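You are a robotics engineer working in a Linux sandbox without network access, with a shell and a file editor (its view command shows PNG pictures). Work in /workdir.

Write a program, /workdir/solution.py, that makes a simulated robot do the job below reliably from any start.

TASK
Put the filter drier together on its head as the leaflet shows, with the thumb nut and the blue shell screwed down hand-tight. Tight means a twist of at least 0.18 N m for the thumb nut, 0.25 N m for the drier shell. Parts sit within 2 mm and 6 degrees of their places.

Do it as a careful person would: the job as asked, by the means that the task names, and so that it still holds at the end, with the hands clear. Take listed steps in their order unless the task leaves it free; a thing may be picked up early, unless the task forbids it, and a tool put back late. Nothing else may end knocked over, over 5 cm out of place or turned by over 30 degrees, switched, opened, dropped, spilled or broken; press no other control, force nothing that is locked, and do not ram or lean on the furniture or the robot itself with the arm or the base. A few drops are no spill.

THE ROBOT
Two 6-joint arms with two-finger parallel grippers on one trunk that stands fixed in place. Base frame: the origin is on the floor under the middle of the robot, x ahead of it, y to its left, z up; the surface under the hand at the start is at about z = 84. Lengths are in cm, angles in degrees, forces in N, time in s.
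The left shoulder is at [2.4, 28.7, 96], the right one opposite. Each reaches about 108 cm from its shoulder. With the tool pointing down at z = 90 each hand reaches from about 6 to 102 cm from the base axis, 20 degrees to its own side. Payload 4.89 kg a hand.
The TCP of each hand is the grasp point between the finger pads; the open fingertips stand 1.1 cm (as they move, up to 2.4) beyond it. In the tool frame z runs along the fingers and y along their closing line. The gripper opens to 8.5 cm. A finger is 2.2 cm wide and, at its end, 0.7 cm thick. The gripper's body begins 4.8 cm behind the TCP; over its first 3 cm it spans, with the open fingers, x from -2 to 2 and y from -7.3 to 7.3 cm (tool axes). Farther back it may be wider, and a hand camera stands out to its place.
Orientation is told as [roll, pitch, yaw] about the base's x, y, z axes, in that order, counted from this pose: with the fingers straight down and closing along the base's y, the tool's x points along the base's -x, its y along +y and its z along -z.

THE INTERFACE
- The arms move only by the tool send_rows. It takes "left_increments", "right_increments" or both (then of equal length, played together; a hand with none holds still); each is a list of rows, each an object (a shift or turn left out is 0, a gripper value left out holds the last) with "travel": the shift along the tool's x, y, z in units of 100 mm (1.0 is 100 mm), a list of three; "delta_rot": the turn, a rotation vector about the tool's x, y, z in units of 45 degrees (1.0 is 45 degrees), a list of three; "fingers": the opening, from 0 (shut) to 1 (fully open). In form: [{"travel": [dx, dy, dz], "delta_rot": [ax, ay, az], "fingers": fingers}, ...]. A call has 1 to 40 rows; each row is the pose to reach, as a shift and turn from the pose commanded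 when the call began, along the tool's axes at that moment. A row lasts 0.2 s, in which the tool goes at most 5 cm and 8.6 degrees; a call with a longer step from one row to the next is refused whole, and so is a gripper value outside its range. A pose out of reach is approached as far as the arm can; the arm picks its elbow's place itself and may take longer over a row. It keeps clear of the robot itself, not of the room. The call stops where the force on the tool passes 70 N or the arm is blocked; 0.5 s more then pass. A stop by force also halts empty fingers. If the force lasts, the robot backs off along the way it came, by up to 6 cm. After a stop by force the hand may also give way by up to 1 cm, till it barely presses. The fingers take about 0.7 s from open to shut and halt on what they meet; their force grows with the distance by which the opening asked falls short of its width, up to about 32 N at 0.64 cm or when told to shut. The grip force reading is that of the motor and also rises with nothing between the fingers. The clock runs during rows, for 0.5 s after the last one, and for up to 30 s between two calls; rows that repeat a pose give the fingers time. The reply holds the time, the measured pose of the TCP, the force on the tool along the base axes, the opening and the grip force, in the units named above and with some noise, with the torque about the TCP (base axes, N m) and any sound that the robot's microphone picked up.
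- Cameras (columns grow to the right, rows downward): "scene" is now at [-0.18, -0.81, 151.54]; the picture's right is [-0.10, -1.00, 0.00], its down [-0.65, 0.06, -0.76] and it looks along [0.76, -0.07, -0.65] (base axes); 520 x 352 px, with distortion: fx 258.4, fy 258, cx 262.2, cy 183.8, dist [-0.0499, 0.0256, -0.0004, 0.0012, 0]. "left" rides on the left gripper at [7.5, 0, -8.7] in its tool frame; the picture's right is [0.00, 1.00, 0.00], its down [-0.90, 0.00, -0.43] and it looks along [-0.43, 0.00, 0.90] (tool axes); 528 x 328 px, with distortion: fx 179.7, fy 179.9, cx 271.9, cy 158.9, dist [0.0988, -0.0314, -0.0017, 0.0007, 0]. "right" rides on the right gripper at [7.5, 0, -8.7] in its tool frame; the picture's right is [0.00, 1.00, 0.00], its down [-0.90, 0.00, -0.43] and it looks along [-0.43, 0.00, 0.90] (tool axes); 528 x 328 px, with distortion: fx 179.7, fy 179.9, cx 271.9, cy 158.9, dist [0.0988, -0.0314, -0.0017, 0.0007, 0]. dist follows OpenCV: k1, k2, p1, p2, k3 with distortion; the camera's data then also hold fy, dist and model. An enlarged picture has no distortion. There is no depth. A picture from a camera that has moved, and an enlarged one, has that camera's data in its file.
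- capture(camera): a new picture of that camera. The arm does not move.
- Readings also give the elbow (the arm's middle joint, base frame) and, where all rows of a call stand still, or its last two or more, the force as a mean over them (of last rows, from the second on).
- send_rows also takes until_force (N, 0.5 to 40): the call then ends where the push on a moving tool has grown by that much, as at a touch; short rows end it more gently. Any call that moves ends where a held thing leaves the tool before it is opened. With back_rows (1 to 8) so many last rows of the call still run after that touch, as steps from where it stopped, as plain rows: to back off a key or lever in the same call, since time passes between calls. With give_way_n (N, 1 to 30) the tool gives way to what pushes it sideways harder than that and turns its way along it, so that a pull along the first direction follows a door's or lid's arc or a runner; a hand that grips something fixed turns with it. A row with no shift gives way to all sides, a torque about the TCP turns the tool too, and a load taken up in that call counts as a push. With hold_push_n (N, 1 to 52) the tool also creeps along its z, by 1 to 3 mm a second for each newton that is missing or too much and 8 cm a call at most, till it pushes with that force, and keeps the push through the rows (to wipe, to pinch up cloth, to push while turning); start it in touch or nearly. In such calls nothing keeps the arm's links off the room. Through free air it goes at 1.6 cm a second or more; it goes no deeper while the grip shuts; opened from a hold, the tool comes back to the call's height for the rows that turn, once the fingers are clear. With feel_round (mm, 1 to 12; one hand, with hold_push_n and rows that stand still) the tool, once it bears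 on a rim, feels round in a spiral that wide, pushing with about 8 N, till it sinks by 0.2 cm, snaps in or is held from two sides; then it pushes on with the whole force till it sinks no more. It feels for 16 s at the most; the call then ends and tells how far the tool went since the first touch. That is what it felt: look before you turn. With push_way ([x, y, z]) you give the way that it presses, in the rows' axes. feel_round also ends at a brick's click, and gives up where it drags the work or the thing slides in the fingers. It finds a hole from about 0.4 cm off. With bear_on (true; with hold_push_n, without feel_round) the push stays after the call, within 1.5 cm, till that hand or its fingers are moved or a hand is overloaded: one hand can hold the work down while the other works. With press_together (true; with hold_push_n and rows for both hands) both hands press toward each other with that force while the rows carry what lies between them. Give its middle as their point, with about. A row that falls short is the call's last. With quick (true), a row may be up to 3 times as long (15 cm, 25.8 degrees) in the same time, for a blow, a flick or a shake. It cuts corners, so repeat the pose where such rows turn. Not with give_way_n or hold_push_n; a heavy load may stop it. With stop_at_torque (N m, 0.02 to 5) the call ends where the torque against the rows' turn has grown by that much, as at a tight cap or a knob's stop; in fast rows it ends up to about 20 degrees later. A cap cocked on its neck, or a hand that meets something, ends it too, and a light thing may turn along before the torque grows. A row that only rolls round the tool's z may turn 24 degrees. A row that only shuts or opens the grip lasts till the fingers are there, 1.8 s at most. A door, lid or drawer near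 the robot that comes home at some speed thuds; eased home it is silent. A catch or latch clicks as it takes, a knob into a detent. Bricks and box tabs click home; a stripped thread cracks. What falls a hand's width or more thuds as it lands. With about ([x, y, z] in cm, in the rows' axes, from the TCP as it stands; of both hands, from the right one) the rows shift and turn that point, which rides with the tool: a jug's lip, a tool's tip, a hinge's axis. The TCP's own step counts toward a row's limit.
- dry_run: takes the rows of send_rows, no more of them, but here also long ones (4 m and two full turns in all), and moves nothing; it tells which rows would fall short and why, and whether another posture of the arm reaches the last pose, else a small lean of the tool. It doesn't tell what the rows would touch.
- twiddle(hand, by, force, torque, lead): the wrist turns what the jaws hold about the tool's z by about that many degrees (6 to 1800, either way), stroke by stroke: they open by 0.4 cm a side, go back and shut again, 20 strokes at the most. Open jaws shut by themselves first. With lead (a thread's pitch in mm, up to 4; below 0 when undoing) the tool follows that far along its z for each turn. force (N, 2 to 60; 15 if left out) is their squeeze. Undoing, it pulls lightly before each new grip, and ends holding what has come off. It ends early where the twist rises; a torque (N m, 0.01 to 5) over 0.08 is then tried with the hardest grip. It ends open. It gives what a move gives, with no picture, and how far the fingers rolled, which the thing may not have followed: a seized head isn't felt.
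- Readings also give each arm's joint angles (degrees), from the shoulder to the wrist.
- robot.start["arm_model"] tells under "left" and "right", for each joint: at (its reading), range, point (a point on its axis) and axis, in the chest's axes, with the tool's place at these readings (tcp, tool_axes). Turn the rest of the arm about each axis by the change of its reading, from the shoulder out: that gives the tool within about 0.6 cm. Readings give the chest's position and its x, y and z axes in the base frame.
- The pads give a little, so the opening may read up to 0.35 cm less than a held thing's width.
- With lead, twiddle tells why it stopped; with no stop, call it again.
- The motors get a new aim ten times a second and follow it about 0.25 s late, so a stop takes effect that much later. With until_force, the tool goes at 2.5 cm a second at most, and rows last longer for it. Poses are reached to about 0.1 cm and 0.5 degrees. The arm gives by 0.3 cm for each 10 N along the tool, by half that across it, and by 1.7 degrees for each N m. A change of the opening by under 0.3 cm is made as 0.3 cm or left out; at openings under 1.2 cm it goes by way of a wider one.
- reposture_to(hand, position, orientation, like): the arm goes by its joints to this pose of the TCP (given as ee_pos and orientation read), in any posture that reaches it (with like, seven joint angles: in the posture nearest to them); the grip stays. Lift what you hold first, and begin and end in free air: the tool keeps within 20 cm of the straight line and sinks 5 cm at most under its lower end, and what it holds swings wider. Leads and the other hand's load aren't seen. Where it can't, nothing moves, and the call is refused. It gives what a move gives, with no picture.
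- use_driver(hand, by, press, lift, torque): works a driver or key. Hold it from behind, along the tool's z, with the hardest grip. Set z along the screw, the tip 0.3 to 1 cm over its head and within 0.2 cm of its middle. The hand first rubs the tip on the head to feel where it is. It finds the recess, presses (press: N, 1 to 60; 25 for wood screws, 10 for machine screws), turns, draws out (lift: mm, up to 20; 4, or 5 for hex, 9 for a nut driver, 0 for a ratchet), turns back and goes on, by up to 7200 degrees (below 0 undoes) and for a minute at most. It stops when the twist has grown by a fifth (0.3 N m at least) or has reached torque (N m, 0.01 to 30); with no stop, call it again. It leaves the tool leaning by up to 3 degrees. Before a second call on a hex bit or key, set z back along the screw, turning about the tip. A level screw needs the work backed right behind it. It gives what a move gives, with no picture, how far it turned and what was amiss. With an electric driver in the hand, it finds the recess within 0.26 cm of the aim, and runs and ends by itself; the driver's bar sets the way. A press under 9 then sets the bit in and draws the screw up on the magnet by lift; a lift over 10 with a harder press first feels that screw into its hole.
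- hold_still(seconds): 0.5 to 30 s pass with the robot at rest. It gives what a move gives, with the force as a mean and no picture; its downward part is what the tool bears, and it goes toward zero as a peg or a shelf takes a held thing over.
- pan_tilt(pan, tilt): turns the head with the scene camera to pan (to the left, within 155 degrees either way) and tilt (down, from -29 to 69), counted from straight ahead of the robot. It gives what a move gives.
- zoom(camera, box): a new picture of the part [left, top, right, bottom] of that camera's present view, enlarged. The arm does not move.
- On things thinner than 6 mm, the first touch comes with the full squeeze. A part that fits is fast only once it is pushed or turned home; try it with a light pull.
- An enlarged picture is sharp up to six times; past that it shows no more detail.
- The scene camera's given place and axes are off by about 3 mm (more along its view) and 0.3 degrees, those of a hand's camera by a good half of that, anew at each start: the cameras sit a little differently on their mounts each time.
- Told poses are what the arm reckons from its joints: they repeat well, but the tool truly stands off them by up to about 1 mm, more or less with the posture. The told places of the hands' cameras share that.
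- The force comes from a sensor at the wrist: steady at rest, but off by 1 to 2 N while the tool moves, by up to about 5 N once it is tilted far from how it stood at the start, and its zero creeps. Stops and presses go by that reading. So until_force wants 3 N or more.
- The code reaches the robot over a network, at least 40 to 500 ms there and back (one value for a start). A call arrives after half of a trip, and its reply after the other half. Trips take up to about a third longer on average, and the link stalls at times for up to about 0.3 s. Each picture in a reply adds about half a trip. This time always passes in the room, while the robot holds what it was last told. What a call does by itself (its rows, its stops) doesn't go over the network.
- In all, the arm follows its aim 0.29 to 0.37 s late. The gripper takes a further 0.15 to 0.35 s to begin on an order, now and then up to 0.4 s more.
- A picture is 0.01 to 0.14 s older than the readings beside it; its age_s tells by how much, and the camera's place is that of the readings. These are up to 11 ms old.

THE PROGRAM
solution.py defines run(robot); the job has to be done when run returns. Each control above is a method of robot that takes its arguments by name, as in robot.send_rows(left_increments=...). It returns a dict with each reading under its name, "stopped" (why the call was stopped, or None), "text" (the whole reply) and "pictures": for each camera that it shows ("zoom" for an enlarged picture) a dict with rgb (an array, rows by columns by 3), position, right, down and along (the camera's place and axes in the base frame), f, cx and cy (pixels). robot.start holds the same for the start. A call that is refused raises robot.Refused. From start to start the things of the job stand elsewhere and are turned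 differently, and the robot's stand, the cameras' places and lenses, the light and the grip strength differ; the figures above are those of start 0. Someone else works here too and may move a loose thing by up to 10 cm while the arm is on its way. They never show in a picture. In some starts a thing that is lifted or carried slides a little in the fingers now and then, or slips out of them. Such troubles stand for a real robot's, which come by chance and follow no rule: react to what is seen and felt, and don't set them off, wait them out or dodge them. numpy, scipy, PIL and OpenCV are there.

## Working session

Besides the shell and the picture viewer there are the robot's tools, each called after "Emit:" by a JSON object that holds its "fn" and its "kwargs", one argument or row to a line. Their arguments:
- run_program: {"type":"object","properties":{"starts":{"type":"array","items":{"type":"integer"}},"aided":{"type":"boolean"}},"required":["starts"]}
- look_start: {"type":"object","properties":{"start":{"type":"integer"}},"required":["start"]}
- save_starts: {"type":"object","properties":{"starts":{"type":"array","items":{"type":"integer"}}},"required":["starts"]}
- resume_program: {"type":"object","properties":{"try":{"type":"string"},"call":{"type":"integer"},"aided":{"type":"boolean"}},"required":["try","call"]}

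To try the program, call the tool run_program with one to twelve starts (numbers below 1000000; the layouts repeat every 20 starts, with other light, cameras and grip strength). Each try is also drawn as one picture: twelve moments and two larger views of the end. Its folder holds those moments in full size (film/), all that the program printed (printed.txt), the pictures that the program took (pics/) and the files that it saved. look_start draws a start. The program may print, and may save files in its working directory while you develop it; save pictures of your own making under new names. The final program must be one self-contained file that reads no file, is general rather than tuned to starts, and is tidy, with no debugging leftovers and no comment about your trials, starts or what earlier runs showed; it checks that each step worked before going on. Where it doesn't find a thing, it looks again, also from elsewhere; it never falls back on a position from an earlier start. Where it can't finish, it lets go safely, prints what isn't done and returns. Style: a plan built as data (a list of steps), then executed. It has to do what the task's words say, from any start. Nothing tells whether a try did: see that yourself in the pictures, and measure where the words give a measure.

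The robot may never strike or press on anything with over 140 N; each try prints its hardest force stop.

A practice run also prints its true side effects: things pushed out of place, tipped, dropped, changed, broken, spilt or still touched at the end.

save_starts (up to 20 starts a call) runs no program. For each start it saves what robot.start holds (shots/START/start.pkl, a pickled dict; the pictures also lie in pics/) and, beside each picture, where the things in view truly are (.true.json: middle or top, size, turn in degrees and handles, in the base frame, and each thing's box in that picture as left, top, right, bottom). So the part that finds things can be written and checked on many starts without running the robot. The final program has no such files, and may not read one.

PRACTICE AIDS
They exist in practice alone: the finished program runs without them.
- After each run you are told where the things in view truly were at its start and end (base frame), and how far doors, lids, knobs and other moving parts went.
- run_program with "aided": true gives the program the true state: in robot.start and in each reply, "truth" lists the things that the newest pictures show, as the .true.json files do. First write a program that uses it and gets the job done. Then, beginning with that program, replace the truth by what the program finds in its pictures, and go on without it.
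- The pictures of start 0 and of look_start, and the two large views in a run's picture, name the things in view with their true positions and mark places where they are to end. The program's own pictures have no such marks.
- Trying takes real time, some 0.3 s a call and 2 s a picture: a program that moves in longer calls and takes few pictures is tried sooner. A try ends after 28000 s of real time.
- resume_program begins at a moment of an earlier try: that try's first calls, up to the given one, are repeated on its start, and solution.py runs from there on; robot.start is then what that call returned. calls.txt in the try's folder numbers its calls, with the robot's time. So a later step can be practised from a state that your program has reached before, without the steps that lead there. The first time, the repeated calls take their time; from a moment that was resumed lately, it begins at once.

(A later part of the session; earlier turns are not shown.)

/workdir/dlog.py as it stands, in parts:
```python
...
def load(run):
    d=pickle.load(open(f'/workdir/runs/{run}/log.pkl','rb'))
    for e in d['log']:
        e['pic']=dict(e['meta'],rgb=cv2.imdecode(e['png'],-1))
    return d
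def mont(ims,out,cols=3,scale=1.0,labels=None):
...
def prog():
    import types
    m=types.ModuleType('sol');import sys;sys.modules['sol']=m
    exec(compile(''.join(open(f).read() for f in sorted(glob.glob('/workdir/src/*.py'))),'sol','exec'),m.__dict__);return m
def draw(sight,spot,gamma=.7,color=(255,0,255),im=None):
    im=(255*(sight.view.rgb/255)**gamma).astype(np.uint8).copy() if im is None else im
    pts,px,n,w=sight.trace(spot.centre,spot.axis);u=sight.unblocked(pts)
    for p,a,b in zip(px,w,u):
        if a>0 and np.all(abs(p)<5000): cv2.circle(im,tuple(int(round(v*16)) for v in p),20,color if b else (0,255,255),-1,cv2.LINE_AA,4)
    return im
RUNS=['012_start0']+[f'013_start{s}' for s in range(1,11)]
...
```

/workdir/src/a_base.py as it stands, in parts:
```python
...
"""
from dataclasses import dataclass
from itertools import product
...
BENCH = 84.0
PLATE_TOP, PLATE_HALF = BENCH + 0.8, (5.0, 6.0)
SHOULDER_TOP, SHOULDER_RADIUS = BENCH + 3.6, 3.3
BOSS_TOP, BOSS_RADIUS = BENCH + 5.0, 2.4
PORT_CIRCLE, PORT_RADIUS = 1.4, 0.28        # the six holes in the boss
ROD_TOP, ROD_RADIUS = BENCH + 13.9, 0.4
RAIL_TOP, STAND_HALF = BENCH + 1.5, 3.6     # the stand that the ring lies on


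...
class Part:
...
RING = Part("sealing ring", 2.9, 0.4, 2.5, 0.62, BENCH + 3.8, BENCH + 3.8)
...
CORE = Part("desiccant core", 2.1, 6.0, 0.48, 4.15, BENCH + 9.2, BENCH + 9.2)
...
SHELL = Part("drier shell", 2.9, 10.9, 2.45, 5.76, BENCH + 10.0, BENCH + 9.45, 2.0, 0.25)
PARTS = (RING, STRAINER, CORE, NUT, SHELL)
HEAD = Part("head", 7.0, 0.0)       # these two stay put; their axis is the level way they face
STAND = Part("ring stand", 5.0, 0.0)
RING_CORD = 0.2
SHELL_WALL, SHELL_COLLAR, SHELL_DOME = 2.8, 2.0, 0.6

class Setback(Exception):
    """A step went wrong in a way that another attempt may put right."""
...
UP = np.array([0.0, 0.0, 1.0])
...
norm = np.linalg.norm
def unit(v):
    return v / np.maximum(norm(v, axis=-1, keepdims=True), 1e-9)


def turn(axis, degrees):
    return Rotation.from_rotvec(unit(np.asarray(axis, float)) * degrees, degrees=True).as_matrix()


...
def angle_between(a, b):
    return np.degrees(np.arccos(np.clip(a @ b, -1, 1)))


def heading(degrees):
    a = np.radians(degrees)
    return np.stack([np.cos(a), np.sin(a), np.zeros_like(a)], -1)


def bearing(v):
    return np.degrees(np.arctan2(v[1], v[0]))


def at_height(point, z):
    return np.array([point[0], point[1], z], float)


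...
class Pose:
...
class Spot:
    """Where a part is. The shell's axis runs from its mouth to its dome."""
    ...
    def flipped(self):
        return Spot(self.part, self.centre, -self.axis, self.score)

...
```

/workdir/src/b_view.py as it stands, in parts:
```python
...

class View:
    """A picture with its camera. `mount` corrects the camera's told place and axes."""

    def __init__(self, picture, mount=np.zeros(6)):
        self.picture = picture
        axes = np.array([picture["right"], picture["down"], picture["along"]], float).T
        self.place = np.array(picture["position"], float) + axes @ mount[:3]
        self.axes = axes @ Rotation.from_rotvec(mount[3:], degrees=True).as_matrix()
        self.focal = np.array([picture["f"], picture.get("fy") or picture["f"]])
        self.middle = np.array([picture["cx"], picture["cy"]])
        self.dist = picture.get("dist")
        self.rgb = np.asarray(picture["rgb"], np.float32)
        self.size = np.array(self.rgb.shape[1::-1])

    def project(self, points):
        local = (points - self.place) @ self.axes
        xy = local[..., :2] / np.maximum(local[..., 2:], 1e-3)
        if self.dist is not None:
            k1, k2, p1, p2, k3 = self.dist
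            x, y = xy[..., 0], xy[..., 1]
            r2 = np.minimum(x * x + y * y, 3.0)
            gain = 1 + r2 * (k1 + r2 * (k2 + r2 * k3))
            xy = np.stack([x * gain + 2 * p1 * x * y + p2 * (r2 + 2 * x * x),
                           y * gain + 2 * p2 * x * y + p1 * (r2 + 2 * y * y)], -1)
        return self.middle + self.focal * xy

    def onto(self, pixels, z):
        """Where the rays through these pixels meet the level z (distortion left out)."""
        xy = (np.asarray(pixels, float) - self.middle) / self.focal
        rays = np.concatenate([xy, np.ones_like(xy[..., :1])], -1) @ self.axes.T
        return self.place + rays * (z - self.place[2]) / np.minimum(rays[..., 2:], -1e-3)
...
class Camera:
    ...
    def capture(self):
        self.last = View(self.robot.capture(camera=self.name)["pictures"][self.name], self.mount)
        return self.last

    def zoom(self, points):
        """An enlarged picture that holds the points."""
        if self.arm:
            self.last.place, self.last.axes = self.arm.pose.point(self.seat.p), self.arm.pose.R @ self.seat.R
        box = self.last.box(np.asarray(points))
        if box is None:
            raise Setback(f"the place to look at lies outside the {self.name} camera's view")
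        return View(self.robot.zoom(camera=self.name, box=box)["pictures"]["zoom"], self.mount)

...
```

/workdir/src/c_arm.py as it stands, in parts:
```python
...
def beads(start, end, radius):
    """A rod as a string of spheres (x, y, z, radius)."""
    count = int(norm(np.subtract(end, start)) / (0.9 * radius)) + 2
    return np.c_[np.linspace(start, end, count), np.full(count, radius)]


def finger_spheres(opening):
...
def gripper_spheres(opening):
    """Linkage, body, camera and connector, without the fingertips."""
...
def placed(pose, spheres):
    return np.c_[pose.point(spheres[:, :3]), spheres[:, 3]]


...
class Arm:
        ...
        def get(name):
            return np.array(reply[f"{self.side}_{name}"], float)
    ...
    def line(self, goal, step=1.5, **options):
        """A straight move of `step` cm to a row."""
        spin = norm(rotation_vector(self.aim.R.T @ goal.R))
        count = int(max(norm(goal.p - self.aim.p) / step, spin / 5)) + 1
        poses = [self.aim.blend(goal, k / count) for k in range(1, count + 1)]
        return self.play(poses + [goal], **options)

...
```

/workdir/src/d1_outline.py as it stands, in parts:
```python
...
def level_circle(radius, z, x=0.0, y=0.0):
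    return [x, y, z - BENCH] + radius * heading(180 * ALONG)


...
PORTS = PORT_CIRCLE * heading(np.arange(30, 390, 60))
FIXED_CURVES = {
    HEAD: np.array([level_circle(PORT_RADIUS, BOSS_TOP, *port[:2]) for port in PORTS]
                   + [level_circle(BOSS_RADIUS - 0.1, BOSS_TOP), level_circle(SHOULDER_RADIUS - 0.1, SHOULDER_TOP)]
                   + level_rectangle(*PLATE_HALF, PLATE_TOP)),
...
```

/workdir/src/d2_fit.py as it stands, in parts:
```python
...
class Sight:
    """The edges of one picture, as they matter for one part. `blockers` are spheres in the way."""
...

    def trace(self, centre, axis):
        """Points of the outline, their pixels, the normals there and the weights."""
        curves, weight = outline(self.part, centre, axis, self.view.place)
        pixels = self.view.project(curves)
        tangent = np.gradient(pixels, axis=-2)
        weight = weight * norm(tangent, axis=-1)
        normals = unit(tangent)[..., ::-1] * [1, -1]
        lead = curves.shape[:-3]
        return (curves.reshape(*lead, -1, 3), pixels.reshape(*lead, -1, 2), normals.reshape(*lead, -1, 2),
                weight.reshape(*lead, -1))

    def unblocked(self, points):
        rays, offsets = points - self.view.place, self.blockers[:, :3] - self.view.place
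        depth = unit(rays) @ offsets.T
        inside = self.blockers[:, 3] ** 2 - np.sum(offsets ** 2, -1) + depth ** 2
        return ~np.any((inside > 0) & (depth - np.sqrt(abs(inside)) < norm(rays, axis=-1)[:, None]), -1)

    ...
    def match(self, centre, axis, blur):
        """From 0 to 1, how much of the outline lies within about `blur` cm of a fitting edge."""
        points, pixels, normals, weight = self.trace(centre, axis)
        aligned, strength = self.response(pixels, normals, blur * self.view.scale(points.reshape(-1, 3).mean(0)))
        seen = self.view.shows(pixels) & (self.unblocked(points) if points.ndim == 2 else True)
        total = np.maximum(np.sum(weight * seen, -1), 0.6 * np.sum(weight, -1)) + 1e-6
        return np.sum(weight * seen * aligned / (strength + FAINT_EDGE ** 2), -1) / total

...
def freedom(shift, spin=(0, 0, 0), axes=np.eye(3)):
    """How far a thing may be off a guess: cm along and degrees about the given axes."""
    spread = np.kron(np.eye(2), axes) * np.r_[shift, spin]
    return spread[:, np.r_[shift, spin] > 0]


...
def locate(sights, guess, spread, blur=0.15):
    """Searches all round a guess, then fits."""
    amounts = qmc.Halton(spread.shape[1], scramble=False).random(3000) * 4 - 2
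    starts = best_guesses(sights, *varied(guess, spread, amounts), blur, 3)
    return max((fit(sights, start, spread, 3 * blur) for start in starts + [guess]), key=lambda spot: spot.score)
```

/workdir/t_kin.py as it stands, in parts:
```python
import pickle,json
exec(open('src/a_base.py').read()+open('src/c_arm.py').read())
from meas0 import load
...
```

View /workdir/v/a.png

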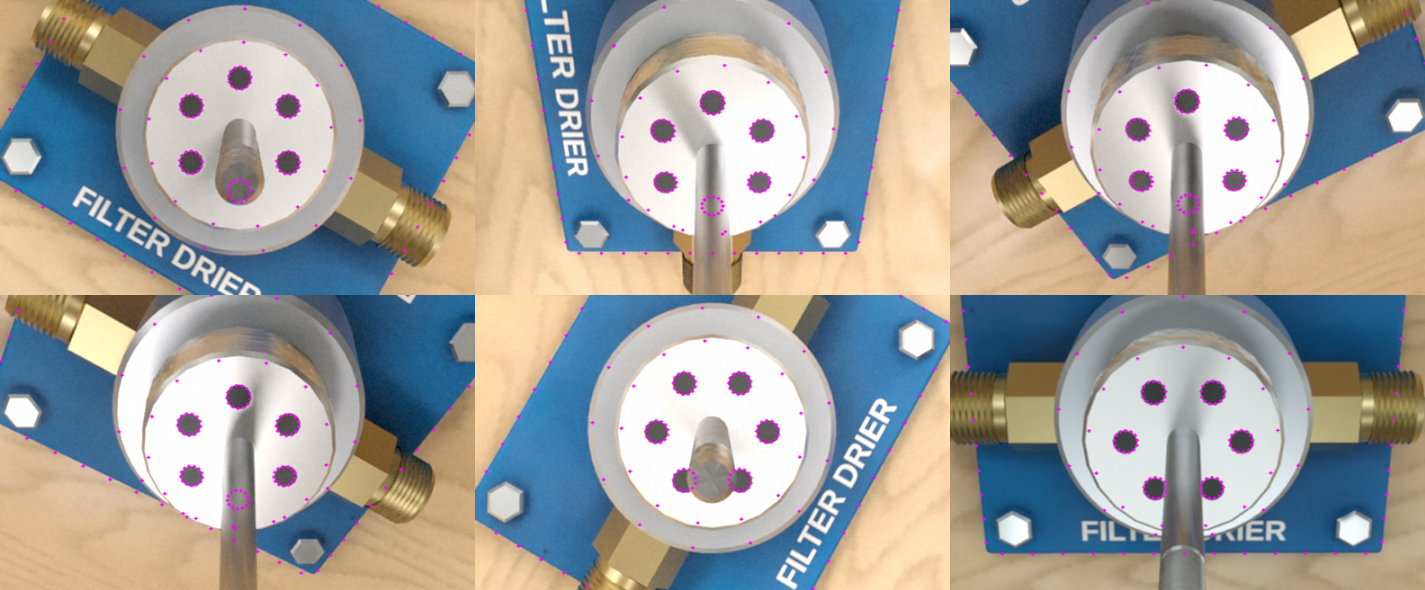

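```bash
cd /workdir && cat > t_cal2.py <<'E'
from dlog import *
import time
S=prog();globals().update({k:v for k,v in vars(S).items() if not k.startswith('__')})
PORT=Part('port',.28,0);FIXED_CURVES[PORT]=np.array([level_circle(PORT_RADIUS,BOSS_TOP)])
data=[]
for run in RUNS:
    d=load(run);h=d['head']
    for cam in ('left','right'):
        obs=[]
        for e in d['log']:
            if e['tag']=='calib' and e['cam']==cam:
                v=View(e['pic']);s=Sight(v,HEAD)
                sp=locate([s],Spot(HEAD,h,heading(0.)),freedom((.4,.4,.15),(0,0,2)))
                s.part=PORT;s.blockers=beads(sp.centre+5*UP,sp.centre+14*UP,.45)
                px=[];ks=[]
                for k,p in enumerate(PORTS):
                    g=Spot(PORT,sp.centre+turn(UP,bearing(sp.axis))@p,heading(0.))
                    f=fit([s],g,freedom((.1,.1,0)),.12)
                    if f.score>.8 and s.unblocked(s.trace(f.centre,f.axis)[0]).all(): px.append(v.project(f.centre+5*UP));ks.append(k)
                obs.append((dict(e['pic'],rgb=np.zeros((2,2,3))),np.array(px),ks))
        data.append((run,cam,h,obs))
pickle.dump(data,open('v/cal.pkl','wb'))
E
python3 t_cal2.py; cat > t_cal3.py <<'E'
from dlog import *
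S=prog();globals().update({k:v for k,v in vars(S).items() if not k.startswith('__')})
data=pickle.load(open('v/cal.pkl','rb'))
def solve(h,obs,free):
    def res(x):
        mount=x[:6];c=np.array([h[0]+x[6],h[1]+x[7],89+x[8]]);P=PORTS*(1+x[10])@turn(UP,x[9]).T+c
        r=[(View(p,mount).project(P[ks])-px).ravel()/1.0 for p,px,ks in obs]
        return np.r_[np.concatenate(r),mount[:3]/.2,mount[3:]/.2,x[8]/free[0],x[10]/free[1]]
    o=least_squares(res,np.zeros(11));return o.x,np.sqrt(np.mean(o.fun[:-8]**2))
A=[]
for run,cam,h,obs in data:
    x,r=solve(h,obs,(1,1));A.append(x);print(run,cam,x[:6],x[6:9],round(x[9],2),round(1.4*(1+x[10]),3),round(r,2),[len(o[2]) for o in obs])
A=np.array(A);np.set_printoptions(precision=3);print(A.mean(0),A.std(0))
E
python3 t_cal3.py
```

```text
012_start0 left [-0.03  0.04 -0.04 -0.05  0.01 -0.08] [-0.06 -0.02 -0.13] 0.23 1.413 0.52 [5, 5, 5, 5, 4]
012_start0 right [ 0.04 -0.07 -0.03 -0.01  0.    0.05] [-0.07  0.12 -0.26] -0.03 1.416 0.73 [4, 4, 4, 4, 5]
013_start1 left [ 0.19  0.11 -0.06 -0.04 -0.14  0.2 ] [-0.01  0.06 -0.44] -0.22 1.445 0.67 [4, 4, 4, 4, 5]
013_start1 right [ 0.12 -0.2   0.06  0.1  -0.11 -0.05] [ 0.08  0.1  -0.19] -0.01 1.416 0.42 [4, 5, 4, 4, 4]
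013_start2 left [-0.07 -0.01 -0.    0.02 -0.08  0.12] [ 0.04  0.01 -0.01] -0.08 1.398 0.17 [4, 4, 4, 4, 5]
013_start2 right [-0.14 -0.09  0.01  0.05 -0.08  0.09] [ 0.06 -0.06 -0.26] -0.05 1.417 0.31 [4, 5, 4, 4, 4]
013_start3 left [-0.01  0.07 -0.03 -0.04 -0.    0.13] [ 0.03 -0.05  0.07] 0.02 1.386 0.18 [4, 4, 5, 4, 4]
013_start3 right [-0.03 -0.03  0.02  0.01  0.1  -0.08] [-0.04 -0.1  -0.03] -0.0 1.392 0.21 [4, 5, 5, 4, 5]
013_start4 left [ 0.02  0.    0.01  0.01  0.01 -0.02] [ 0.02  0.01 -0.07] -0.06 1.406 0.15 [5, 4, 4, 5, 4]
013_start4 right [ 0.08  0.14 -0.05 -0.07  0.01 -0.05] [0.08 0.01 0.01] -0.02 1.397 0.26 [4, 5, 5, 5, 5]
013_start5 left [ 0.08 -0.14  0.03  0.05 -0.02 -0.08] [-0.01 -0.07 -0.04] -0.1 1.4 0.31 [5, 5, 5, 4, 5]
013_start5 right [ 0.13 -0.12  0.03  0.07  0.01 -0.08] [ 0.03 -0.16 -0.11] 0.17 1.41 0.3 [5, 4, 4, 4, 4]
013_start6 left [ 0.02 -0.13  0.01  0.08 -0.    0.07] [-0.   -0.04 -0.64] -0.18 1.465 0.53 [4, 4, 5, 4, 4]
013_start6 right [-0.09  0.21 -0.05 -0.09  0.16  0.08] [-0.01  0.02  0.28] -0.04 1.37 0.46 [4, 5, 5, 5, 5]
013_start7 left [ 0.07  0.01  0.01 -0.03  0.07 -0.01] [-0.05  0.03 -0.2 ] 0.07 1.426 0.26 [4, 5, 4, 4, 5]
013_start7 right [-0.04 -0.07  0.02  0.05 -0.03  0.04] [-0.01  0.1  -0.19] -0.01 1.414 0.3 [4, 5, 4, 4, 5]
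013_start8 left [-0.06  0.14 -0.03 -0.07  0.05 -0.16] [-0.01 -0.04  0.02] 0.16 1.404 0.57 [5, 5, 5, 5, 4]
013_start8 right [-0.12 -0.01 -0.02  0.01 -0.06 -0.1 ] [-0.09  0.02 -0.12] 0.16 1.409 0.4 [4, 4, 5, 4, 5]
013_start9 left [-0.14  0.2  -0.08 -0.08 -0.08  0.07] [ 0.    0.05 -0.23] 0.08 1.425 0.29 [4, 4, 4, 4, 5]
013_start9 right [ 0.03 -0.03  0.02  0.01  0.11  0.04] [ 0.07 -0.05  0.01] 0.12 1.393 0.42 [4, 5, 4, 4, 4]
013_start10 left [-0.09 -0.18  0.05  0.07 -0.05  0.04] [ 0.01 -0.07 -0.26] 0.01 1.425 0.18 [5, 5, 5, 4, 5]
013_start10 right [ 0.13  0.05 -0.01 -0.03 -0.02  0.08] [-0.13 -0.04 -0.29] 0.08 1.425 0.15 [5, 4, 4, 4, 4]
[ 0.004 -0.004 -0.005  0.002 -0.007  0.013 -0.004 -0.007 -0.14   0.013  0.008] [0.091 0.114 0.035 0.055 0.071 0.089 0.053 0.068 0.185 0.111 0.014]
```

```bash
cd /workdir && python3 - <<'E'
s=open('src/a_base.py').read()
s=s.replace('''STAND = Part("ring stand", 5.0, 0.0)
''','''STAND = Part("ring stand", 5.0, 0.0)
PORT = Part("hole in the boss", PORT_RADIUS, 0.0)
''')
open('src/a_base.py','w').write(s)
s=open('src/d1_outline.py').read()
s=s.replace('''FIXED_CURVES = {
''','''FIXED_CURVES = {
    PORT: np.array([level_circle(PORT_RADIUS, BOSS_TOP)]),
''')
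open('src/d1_outline.py','w').write(s)
E
cat > src/d3_find.py <<'E'


# ---------------------------------------------------------------- finding things

def see_ports(view, head):
    """Which of the boss's holes a picture shows whole, and their pixels."""
    head = locate([Sight(view, HEAD)], head, freedom((0.45, 0.45, 0.15), (0, 0, 2)))
    sight = Sight(view, PORT, beads(at_height(head.centre, BOSS_TOP), at_height(head.centre, ROD_TOP), 0.45))
    seen = {}
    for index, port in enumerate(PORTS @ turn(UP, bearing(head.axis)).T):
        spot = fit([sight], Spot(PORT, head.centre + port, head.axis), freedom((0.1, 0.1, 0)), 0.12)
        if spot.score > 0.8 and sight.unblocked(sight.trace(spot.centre, spot.axis)[0]).all():
            seen[index] = view.project(spot.centre + (BOSS_TOP - BENCH) * UP)
    return seen


def solve_mount(views, head):
    """The correction of a hand camera's mount, and the head's middle, on which all its pictures agree."""
    sightings = [(view, seen) for view in views if len(seen := see_ports(view, head)) >= 3]
    if len(sightings) < 3:
        raise Setback("the holes in the head are not seen clearly")

    def misses(x):
        ports = at_height(head.centre[:2] + x[6:8], BOSS_TOP) + PORTS @ turn(UP, bearing(head.axis) + x[8]).T
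        pixels = [(view.remounted(x[:6]).project(ports[list(seen)]) - list(seen.values())).ravel()
                  for view, seen in sightings]
        return np.concatenate(pixels + [x[:6] / 0.2])
    result = least_squares(misses, np.zeros(9), loss="soft_l1")
    if np.median(abs(result.fun)) > 1.5:
        raise Setback("the pictures of the head do not agree")
    return result.x[:6], head.centre + np.r_[result.x[6:8], 0]
E
python3 - <<'E'
s=open('/workdir/src/b_view.py').read()
a=s.index('class View:');b=s.index('    def project(')
s=s[:a]+'''class View:
    """A picture with its camera."""

    def __init__(self, picture):
        self.place = np.array(picture["position"], float)
        self.axes = np.array([picture["right"], picture["down"], picture["along"]], float).T
        self.focal = np.array([picture["f"], picture.get("fy") or picture["f"]])
        self.middle = np.array([picture["cx"], picture["cy"]])
        self.dist = picture.get("dist")
        self.rgb = np.asarray(picture["rgb"], np.float32)

    @property
    def size(self):
        return np.array(self.rgb.shape[1::-1])

    def remounted(self, mount):
        """The same picture, its camera shifted and turned along and about its own axes."""
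        view = copy(self)
        view.place = self.place + self.axes @ mount[:3]
        view.axes = self.axes @ Rotation.from_rotvec(mount[3:], degrees=True).as_matrix()
        return view

'''+s[b:]
s=s.replace('["pictures"][self.name], self.mount)','["pictures"][self.name]).remounted(self.mount)').replace('["pictures"]["zoom"], self.mount)','["pictures"]["zoom"]).remounted(self.mount)')
open('/workdir/src/b_view.py','w').write(s)
s=open('/workdir/src/a_base.py').read()
s=s.replace('from dataclasses import','from copy import copy\nfrom dataclasses import')
open('/workdir/src/a_base.py','w').write(s)
E
cat > t_cal.py <<'E'
from dlog import *
S=prog();globals().update({k:v for k,v in vars(S).items() if not k.startswith('__')})
M={}
for run in RUNS:
    d=load(run);h=d['head']
    for cam in ('left','right'):
        m,c=solve_mount([View(e['pic']) for e in d['log'] if e['tag']=='calib' and e['cam']==cam],Spot(HEAD,h+[.3,-.2,0],heading(1.)))
        M[run,cam]=m,c-h;print(run,cam,m,c-h)
pickle.dump(M,open('v/mounts.pkl','wb'))
E
python3 t_cal.py | cut -c1-90 | head -8
cat > t_loc.py <<'E'
from dlog import *
import sys,time
S=prog();globals().update({k:v for k,v in vars(S).items() if not k.startswith('__')})
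M=pickle.load(open('v/mounts.pkl','rb'));rng=np.random.default_rng(0)
kind=sys.argv[1];ims=[];L=[]
for part in PARTS:
  if len(sys.argv)>2 and sys.argv[2] not in part.name: continue
  for run in RUNS:
    d=load(run)
    for e in d['log']:
        if e['tag']==kind+' '+part.name:
            m,off=M[run,e['cam']];v=View(e['pic']).remounted(m)
            p,R,op,held=e['arms'][e['cam']];pose=Pose(p,R)
            bl=placed(pose,np.vstack([finger_spheres(op),gripper_spheres(op)]))
            t=e['truth'][part.name];c=np.array(t['centre'])+off;ax=e['extra'][1]
            if kind=='look' and part is CORE and t['tilt']>10: continue
            s=Sight(v,part,bl)
            if kind=='look': sp=freedom((.6,.6,.03),(0,0,6 if part is SHELL else 0));g=Spot(part,e['extra'][0]+rng.normal(0,.4,3)*[1,1,0],ax)
            if kind=='hand': sp=freedom((.3,.06,.3),(5 if part is RING else .7,4,5 if part is RING else .7),R);g=Spot(part,e['extra'][0]+R@(rng.normal(0,.2,3)*[1,0,1]),ax)
            if kind=='seat': sp=freedom((.08,.08,.5),(5,5,0) if part is RING else (1,1,0));g=Spot(part,e['extra'][0]+rng.normal(0,.3)*UP,ax)
            t0=time.time();f=locate([s],g,sp)
            err=f.centre-c
            print(f'{part.name[-6:]:7}',run[9:],e['cam'][0],err@R if kind=='hand' else err,'ang %.1f true tilt %d mine %.1f score %.2f'%(angle_between(f.axis,ax),t['tilt'],angle_between(f.axis,UP),f.score),'flip %.2f'%locate([s],g.flipped(),sp).score if part is SHELL else '')
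            ims.append(draw(s,f));L.append(run[9:])
k=np.linspace(0,len(ims)-1,min(9,len(ims))).astype(int)
mont([ims[i] for i in k],'a.png',3,.9,[L[i] for i in k])
E
python3 t_loc.py look
```

```text
012_start0 left [-0.04  0.07  0.07 -0.05  0.02 -0.09] [-0.06 -0.02  0.  ]
012_start0 right [ 0.04  0.01  0.15  0.05 -0.    0.04] [-0.07  0.12  0.  ]
013_start1 left [ 0.18  0.2   0.3  -0.03 -0.14  0.2 ] [-0.01  0.06  0.  ]
013_start1 right [ 0.12 -0.16  0.21  0.11 -0.1  -0.04] [0.08 0.1  0.  ]
013_start2 left [-0.07 -0.01  0.    0.02 -0.08  0.12] [0.04 0.01 0.  ]
013_start2 right [-0.13 -0.01  0.21  0.09 -0.08  0.09] [ 0.06 -0.05  0.  ]
013_start3 left [-0.01  0.08 -0.09  0.01 -0.    0.13] [ 0.03 -0.05  0.  ]
013_start3 right [-0.03  0.01  0.03  0.08  0.1  -0.08] [-0.04 -0.1   0.  ]
g ring  0 l [ 0.02  0.02 -0.02] ang 0.0 true tilt 0 mine 0.0 score 0.00 
g ring  1 l [ 0.04 -0.03 -0.06] ang 0.0 true tilt 0 mine 0.0 score 0.00 
g ring  2 l [-0.03 -0.02 -0.  ] ang 0.0 true tilt 0 mine 0.0 score 0.00 
g ring  3 l [ 0.01 -0.02 -0.06] ang 0.0 true tilt 0 mine 0.0 score 0.00 
g ring  4 r [-0.05 -0.04  0.02] ang 0.0 true tilt 0 mine 0.0 score 0.00 
g ring  5 l [ 0.   -0.02 -0.06] ang 0.0 true tilt 0 mine 0.0 score 0.00 
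g ring  6 l [ 0.02 -0.01 -0.03] ang 0.0 true tilt 0 mine 0.0 score 0.00 
g ring  7 l [-0.01 -0.1  -0.03] ang 0.0 true tilt 0 mine 0.0 score 0.00 
g ring  8 r [ 0.02  0.05 -0.05] ang 0.0 true tilt 0 mine 0.0 score 0.00 
g ring  9 l [-0.04 -0.02  0.04] ang 0.0 true tilt 0 mine 0.0 score 0.00 
g ring  10 l [ 0.08 -0.04 -0.05] ang 0.0 true tilt 0 mine 0.0 score 0.00 
rainer  0 l [-0.03 -0.01 -0.02] ang 0.0 true tilt 0 mine 0.0 score 0.00 
rainer  2 r [-0.    0.    0.03] ang 0.0 true tilt 0 mine 0.0 score 0.00 
rainer  4 r [-0.09 -0.04 -0.05] ang 0.0 true tilt 0 mine 0.0 score 0.00 
rainer  7 l [-0.04 -0.06 -0.04] ang 0.0 true tilt 0 mine 0.0 score 0.00 
rainer  10 l [-0.03  0.07 -0.04] ang 0.0 true tilt 0 mine 0.0 score 0.00 
t core  0 r [-0.1  -0.05 -0.01] ang 0.0 true tilt 0 mine 0.0 score 0.00 
t core  2 r [-0.05 -0.02 -0.03] ang 0.0 true tilt 0 mine 0.0 score 0.00 
t core  4 r [ 0.   -0.03 -0.01] ang 0.0 true tilt 0 mine 0.0 score 0.00 
t core  7 l [-0.04  0.05  0.05] ang 0.0 true tilt 0 mine 0.0 score 0.00 
t core  10 r [ 0.01 -0.07 -0.03] ang 0.0 true tilt 0 mine 0.0 score 0.00 
mb nut  0 r [-0.01  0.05 -0.08] ang 0.0 true tilt 0 mine 0.0 score 0.00 
mb nut  4 l [ 0.05 -0.02 -0.07] ang 0.0 true tilt 0 mine 0.0 score 0.00 
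mb nut  7 l [ 0.   -0.02 -0.03] ang 0.0 true tilt 0 mine 0.0 score 0.00 
mb nut  10 r [-0.03 -0.05 -0.01] ang 0.0 true tilt 0 mine 0.0 score 0.00 
 shell  0 r [-0.07 -0.41 -0.03] ang 0.2 true tilt 90 mine 90.0 score 0.00 flip 0.00
 shell  4 r [-0.13  0.02  0.04] ang 0.7 true tilt 90 mine 90.0 score 0.00 flip 0.00
 shell  7 l [-0.03 -0.34  0.03] ang 0.2 true tilt 90 mine 90.0 score 0.00 flip 0.00
 shell  10 l [-0.02 -0.01  0.  ] ang 0.1 true tilt 90 mine 90.0 score 0.00 flip 0.00
```

View /workdir/v/a.png

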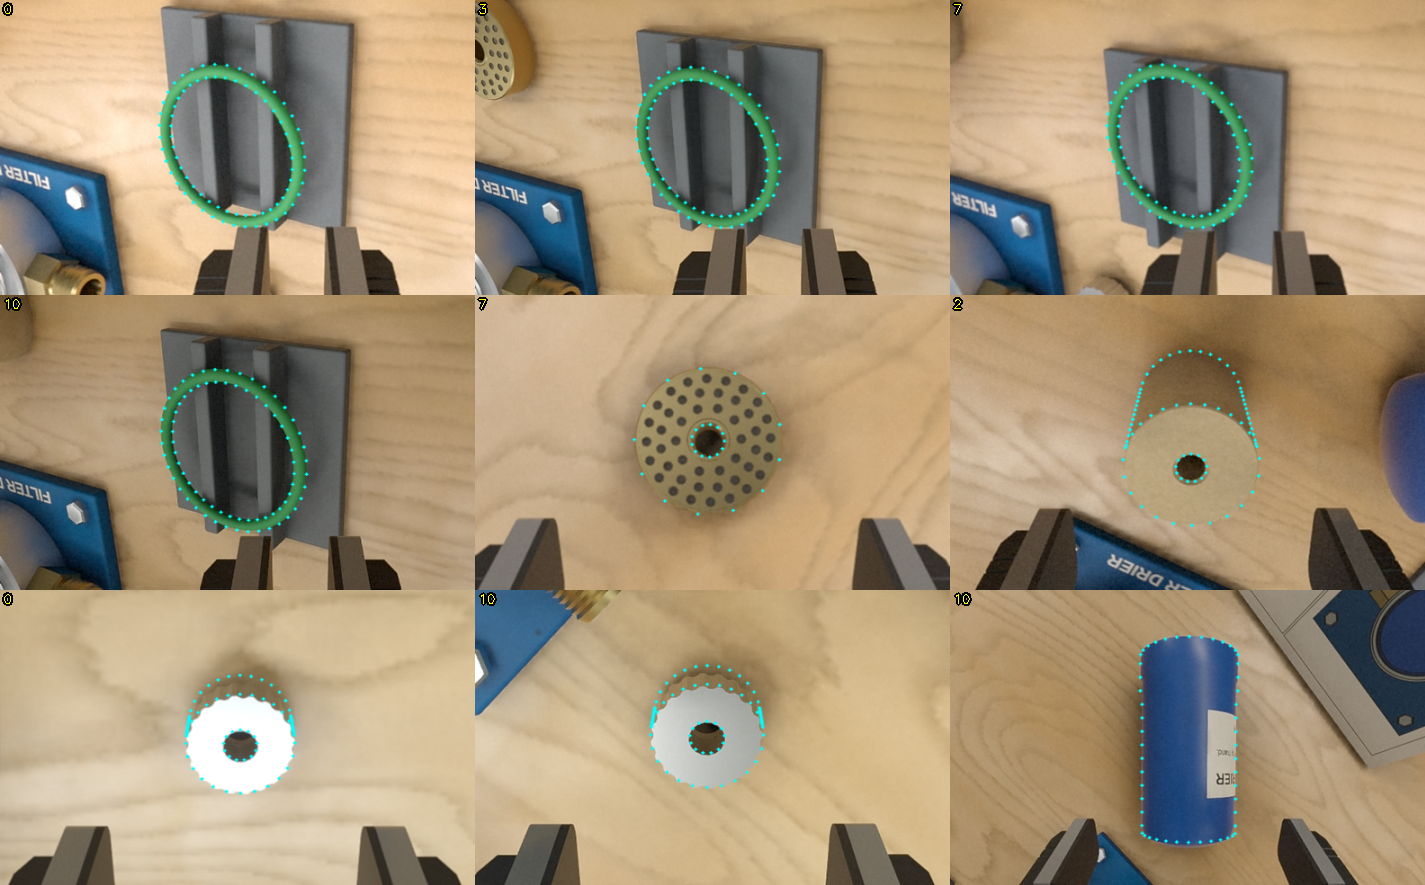

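```bash
cd /workdir && cat > src/d1_outline.py <<'E'


# ---------------------------------------------------------------- outlines
# An outline is a set of curves (..., curve, point, xyz) with weights, as seen from `eye`.
# `t` runs along each curve from -1 to 1. Centres and axes may be whole arrays of guesses.

COARSE, FINE = (np.linspace(-1, 1, 2 * count + 1)[1::2] for count in (11, 41))
PORTS = PORT_CIRCLE * heading(np.arange(30, 390, 60))


def dot(a, b):
    return np.sum(a * b, -1, keepdims=True)


def drum_outline(part, centre, axis, eye, t):
    along = dot(eye - centre, axis)
    radial = eye - centre - along * axis
    u = unit(radial)
    frame = np.stack([u, np.cross(axis, u), axis], -2)
    edge = np.arccos(part.radius / np.maximum(norm(radial, axis=-1, keepdims=True), part.radius))
    near, half = np.where(along > 0, 1.0, -1.0), part.height / 2
    facing, sided = abs(along) > half + 0.3, edge > 0.1
    ends = [(part.radius, near * half), (part.radius, -near * half)]
    levels, wall, bore = half * t, part.radius, 2.0 * facing
    if part is SHELL:
        ends = [(np.where(z > 0, SHELL_WALL, r), np.minimum(z, half - SHELL_DOME)) for r, z in ends]
        levels = (half - SHELL_DOME / 2) * t - SHELL_DOME / 2
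        wall, bore = np.where(levels < SHELL_COLLAR - half, part.radius, SHELL_WALL), facing & (near < 0)
    curves = [(*ends[0], edge * t, 1.0), (*ends[0], np.pi + (np.pi - edge) * t, facing), (*ends[1], edge * t, 0.7),
              (wall, levels, edge, sided), (wall, levels, -edge, sided), (part.bore, near * half, np.pi * t, bore)]
    shape = along.shape[:-1] + t.shape
    radius, level, angle, weight = (np.stack([np.broadcast_to(value, shape) for value in values], -2)
                                    for values in zip(*curves))
    local = np.stack([radius * np.cos(angle), radius * np.sin(angle), level], -1)
    return centre[..., None, None, :] + local @ frame[..., None, :, :], weight


def ring_outline(centre, axis, eye, t):
    centre, axis = centre[..., None, None, :], axis[..., None, None, :]
    u = unit(np.cross(axis, eye - centre + [0.01, 0, 0]))
    v = np.cross(axis, u)
    angle = np.pi * (t + np.array([[0], [2]]))[..., None] / 2
    cord = centre + (RING.radius - RING_CORD) * (np.cos(angle) * u + np.sin(angle) * v)
    side = RING_CORD * unit(np.cross(np.cos(angle) * v - np.sin(angle) * u, eye - cord))
    return np.concatenate([cord + side, cord - side], -3), 1.0


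def fixture_outline(part, centre, axis, t):
    def circle(radius, z, middle=np.zeros(3)):
        return middle + (z - BENCH) * UP + radius * heading(180 * t)

    def lines(x, y, z):
        return [np.c_[x * t, np.full_like(t, side), np.full_like(t, z - BENCH)] for side in (-y, y)]

    def rectangle(x, y, z):
        return lines(x, y, z) + [line[:, [1, 0, 2]] for line in lines(y, x, z)]

    if part is PORT:
        curves = [circle(PORT_RADIUS, BOSS_TOP)]
    elif part is HEAD:
        curves = [circle(PORT_RADIUS, BOSS_TOP, port) for port in PORTS] + rectangle(*PLATE_HALF, PLATE_TOP)
        curves += [circle(BOSS_RADIUS, BOSS_TOP - 0.1), circle(SHOULDER_RADIUS, SHOULDER_TOP - 0.15)]
    else:
        curves = rectangle(STAND_HALF, STAND_HALF, STAND_TOP)
        curves += [line for y in RAIL_SIDES for line in lines(STAND_HALF, y, RAIL_TOP)]
    frame = np.stack([axis, np.cross(UP, axis), np.broadcast_to(UP, axis.shape)], -2)
    return centre[..., None, None, :] + np.array(curves) @ frame[..., None, :, :], 1.0


def outline(part, centre, axis, eye, t):
    centre, axis = np.broadcast_arrays(centre, axis)
    if part in PARTS:
        return ring_outline(centre, axis, eye, t) if part is RING else drum_outline(part, centre, axis, eye, t)
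    return fixture_outline(part, centre, axis, t)
E
python3 - <<'E'
s=open('/workdir/src/a_base.py').read()
s=s.replace('''RAIL_TOP, STAND_HALF = BENCH + 1.5, 3.6     # the stand that the ring lies on
''','''STAND_TOP, STAND_HALF = BENCH + 0.3, 3.6    # the stand that the ring lies on
RAIL_TOP, RAIL_SIDES = BENCH + 1.5, (0.9, 1.5)
''')
open('/workdir/src/a_base.py','w').write(s)
s=open('/workdir/src/d2_fit.py').read()
s=s.replace('def trace(self, centre, axis):','def trace(self, centre, axis, t=FINE):').replace('axis, self.view.place)\n        pixels','axis, self.view.place, t)\n        pixels')
s=s.replace('''        points, pixels, normals, weight = self.trace(centre, axis)
        aligned, strength''','''        single = centre.ndim == 1
        points, pixels, normals, weight = self.trace(centre, axis, FINE if single else COARSE)
        aligned, strength''').replace('if points.ndim == 2 else True','if single else True')
s=s.replace('''        return ~np.any((inside > 0) & (depth - np.sqrt(abs(inside)) < norm(rays, axis=-1)[:, None]), -1)''','''        entry = depth - np.sqrt(abs(inside))
        return ~np.any((inside > 0) & (entry > 3) & (entry < norm(rays, axis=-1)[:, None]), -1)''')
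open('/workdir/src/d2_fit.py','w').write(s)
E
python3 t_cal.py > /dev/null; python3 -c "
import pickle,numpy as np
M=pickle.load(open('v/mounts.pkl','rb'));A=np.array([np.r_[m,o] for m,o in M.values()]);print(A.mean(0).round(3),A.std(0).round(3))"
python3 t_loc.py look | awk '{print}' | cut -c1-100 | awk 'NR%2==0'; python3 t_loc.py hand
```

```text
[ 0.004  0.029  0.104  0.008 -0.006  0.01  -0.006 -0.007  0.   ] [0.09  0.102 0.159 0.065 0.068 0.089 0.053 0.068 0.   ]
g ring  1 l [ 0.03 -0.05 -0.06] ang 0.0 true tilt 0 mine 0.0 score 0.86 
g ring  3 l [ 0.03 -0.01 -0.07] ang 0.0 true tilt 0 mine 0.0 score 0.89 
g ring  5 l [ 0.02 -0.05 -0.07] ang 0.0 true tilt 0 mine 0.0 score 0.87 
g ring  7 l [-0.02 -0.07 -0.03] ang 0.0 true tilt 0 mine 0.0 score 0.90 
g ring  9 l [-0.02 -0.08 -0.05] ang 0.0 true tilt 0 mine 0.0 score 0.89 
rainer  0 l [ 0.02  0.   -0.01] ang 0.0 true tilt 0 mine 0.0 score 0.74 
rainer  4 r [-0.03 -0.06  0.01] ang 0.0 true tilt 0 mine 0.0 score 0.83 
rainer  10 l [-0.03  0.02  0.04] ang 0.0 true tilt 0 mine 0.0 score 0.79 
t core  2 r [ 0.02  0.   -0.04] ang 0.0 true tilt 0 mine 0.0 score 0.62 
t core  7 l [0.02 0.03 0.05] ang 0.0 true tilt 0 mine 0.0 score 0.68 
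mb nut  0 r [ 0.04  0.05 -0.09] ang 0.0 true tilt 0 mine 0.0 score 0.76 
mb nut  7 l [-0.02 -0.04 -0.03] ang 0.0 true tilt 0 mine 0.0 score 0.82 
 shell  0 r [-0.1  -0.3   0.01] ang 0.3 true tilt 90 mine 90.0 score 0.83 flip 0.69
 shell  7 l [ 0.04 -0.23 -0.01] ang 0.6 true tilt 90 mine 90.0 score 0.77 flip 0.68
g ring  0 l [-0.05 -0.01  0.05] ang 3.5 true tilt 3 mine 3.3 score 0.90 
g ring  0 l [-0.16 -0.02  0.15] ang 3.8 true tilt 4 mine 4.0 score 0.88 
g ring  1 l [-0.12 -0.03  0.12] ang 2.9 true tilt 3 mine 2.9 score 0.87 
g ring  1 l [-0.08 -0.07  0.25] ang 2.6 true tilt 3 mine 2.5 score 0.84 
g ring  2 l [-0.03 -0.01  0.15] ang 2.3 true tilt 2 mine 2.3 score 0.86 
g ring  2 l [-0.07  0.    0.14] ang 1.8 true tilt 2 mine 1.7 score 0.84 
g ring  3 l [-0.07  0.02  0.12] ang 1.1 true tilt 0 mine 0.9 score 0.90 
g ring  3 l [-0.11  0.01  0.24] ang 1.0 true tilt 1 mine 1.0 score 0.87 
g ring  4 r [-0.13  0.06  0.24] ang 2.6 true tilt 2 mine 2.4 score 0.89 
g ring  4 r [-0.1   0.08  0.31] ang 3.3 true tilt 2 mine 3.1 score 0.89 
g ring  5 l [-0.03  0.07  0.07] ang 0.9 true tilt 1 mine 0.8 score 0.82 
g ring  6 l [-0.05  0.01  0.02] ang 5.5 true tilt 5 mine 5.5 score 0.84 
g ring  6 l [ 0.08 -0.02 -0.02] ang 4.9 true tilt 5 mine 5.1 score 0.87 
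g ring  7 l [-0.09 -0.04  0.06] ang 6.5 true tilt 6 mine 6.4 score 0.88 
g ring  7 l [-0.02 -0.07  0.04] ang 5.8 true tilt 6 mine 5.7 score 0.83 
g ring  8 r [-0.07  0.01  0.09] ang 1.3 true tilt 1 mine 1.5 score 0.92 
g ring  8 r [-0.07  0.03  0.16] ang 0.5 true tilt 0 mine 0.5 score 0.91 
g ring  9 l [-0.1  -0.08  0.13] ang 6.4 true tilt 6 mine 6.4 score 0.90 
g ring  9 l [-0.05 -0.11  0.06] ang 6.3 true tilt 6 mine 6.3 score 0.88 
g ring  10 l [-0.05 -0.06  0.13] ang 2.1 true tilt 2 mine 2.0 score 0.89 
g ring  10 l [-0.18 -0.01  0.15] ang 2.3 true tilt 2 mine 2.2 score 0.86 
rainer  0 l [-0.2   0.    0.25] ang 1.6 true tilt 0 mine 1.5 score 0.85 
rainer  0 l [-0.15  0.02  0.28] ang 0.9 true tilt 0 mine 0.6 score 0.81 
rainer  2 r [-0.1  -0.01  0.14] ang 6.2 true tilt 0 mine 6.1 score 0.79 
rainer  2 r [-0.05  0.04  0.11] ang 3.3 true tilt 0 mine 3.3 score 0.68 
rainer  4 r [-0.28  0.02  0.21] ang 5.0 true tilt 0 mine 4.9 score 0.83 
rainer  4 r [0.01 0.05 0.16] ang 0.7 true tilt 0 mine 0.9 score 0.78 
rainer  7 l [ 0.11  0.01 -0.08] ang 5.1 true tilt 0 mine 5.2 score 0.83 
rainer  7 l [-0.02  0.06  0.05] ang 3.4 true tilt 0 mine 3.4 score 0.77 
rainer  10 l [-0.03 -0.    0.04] ang 4.0 true tilt 0 mine 4.1 score 0.79 
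rainer  10 l [-0.07  0.02  0.11] ang 1.8 true tilt 0 mine 1.7 score 0.77 
t core  0 r [-0.03  0.    0.25] ang 0.8 true tilt 0 mine 0.7 score 0.74 
t core  0 r [-0.09  0.    0.24] ang 1.0 true tilt 0 mine 0.8 score 0.74 
t core  2 r [-0.05  0.01  0.14] ang 0.4 true tilt 0 mine 0.2 score 0.82 
t core  4 r [-0.07  0.01  0.08] ang 0.2 true tilt 0 mine 0.2 score 0.71 
t core  4 r [-0.04  0.04  0.1 ] ang 0.2 true tilt 0 mine 0.3 score 0.78 
t core  7 l [ 0.   -0.04 -0.03] ang 0.7 true tilt 0 mine 0.5 score 0.77 
t core  7 l [-0.02 -0.05  0.01] ang 0.7 true tilt 0 mine 0.8 score 0.78 
t core  10 r [-0.15  0.02  0.2 ] ang 0.6 true tilt 0 mine 0.4 score 0.77 
t core  10 r [-0.11  0.04  0.14] ang 0.4 true tilt 0 mine 0.3 score 0.76 
mb nut  0 r [-0.43 -0.02  0.59] ang 6.0 true tilt 0 mine 5.9 score 0.78 
mb nut  0 r [-0.36 -0.    0.47] ang 3.5 true tilt 0 mine 3.5 score 0.76 
mb nut  4 l [-0.45  0.04  0.51] ang 6.9 true tilt 0 mine 6.9 score 0.82 
mb nut  4 l [-0.45  0.01  0.54] ang 7.2 true tilt 0 mine 7.2 score 0.81 
mb nut  4 l [-0.38  0.11  0.46] ang 5.6 true tilt 0 mine 5.6 score 0.78 
mb nut  7 l [-0.19 -0.02  0.15] ang 1.1 true tilt 0 mine 1.0 score 0.74 
mb nut  7 l [-0.25 -0.04  0.23] ang 1.5 true tilt 0 mine 1.3 score 0.70 
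mb nut  10 r [-0.38  0.06  0.51] ang 6.0 true tilt 0 mine 6.1 score 0.74 
mb nut  10 r [-0.27  0.07  0.34] ang 2.7 true tilt 0 mine 2.5 score 0.73 
 shell  0 r [-0.22  0.08  0.06] ang 3.3 true tilt 90 mine 93.2 score 0.83 flip 0.81
 shell  0 r [-0.14  0.03  0.05] ang 2.5 true tilt 1 mine 2.4 score 0.72 flip 0.68
 shell  4 r [-0.11  0.03  0.04] ang 1.6 true tilt 90 mine 91.1 score 0.83 flip 0.83
 shell  4 r [-0.02  0.09  0.08] ang 2.8 true tilt 0 mine 2.8 score 0.74 flip 0.73
 shell  7 l [-0.    0.01 -0.08] ang 2.3 true tilt 90 mine 92.3 score 0.79 flip 0.81
 shell  7 l [-0.11 -0.03 -0.07] ang 1.6 true tilt 0 mine 1.6 score 0.65 flip 0.69
 shell  10 l [-0.03 -0.02  0.07] ang 1.1 true tilt 90 mine 88.4 score 0.83 flip 0.83
 shell  10 l [-0.04 -0.03  0.09] ang 2.7 true tilt 1 mine 2.4 score 0.66 flip 0.66
```

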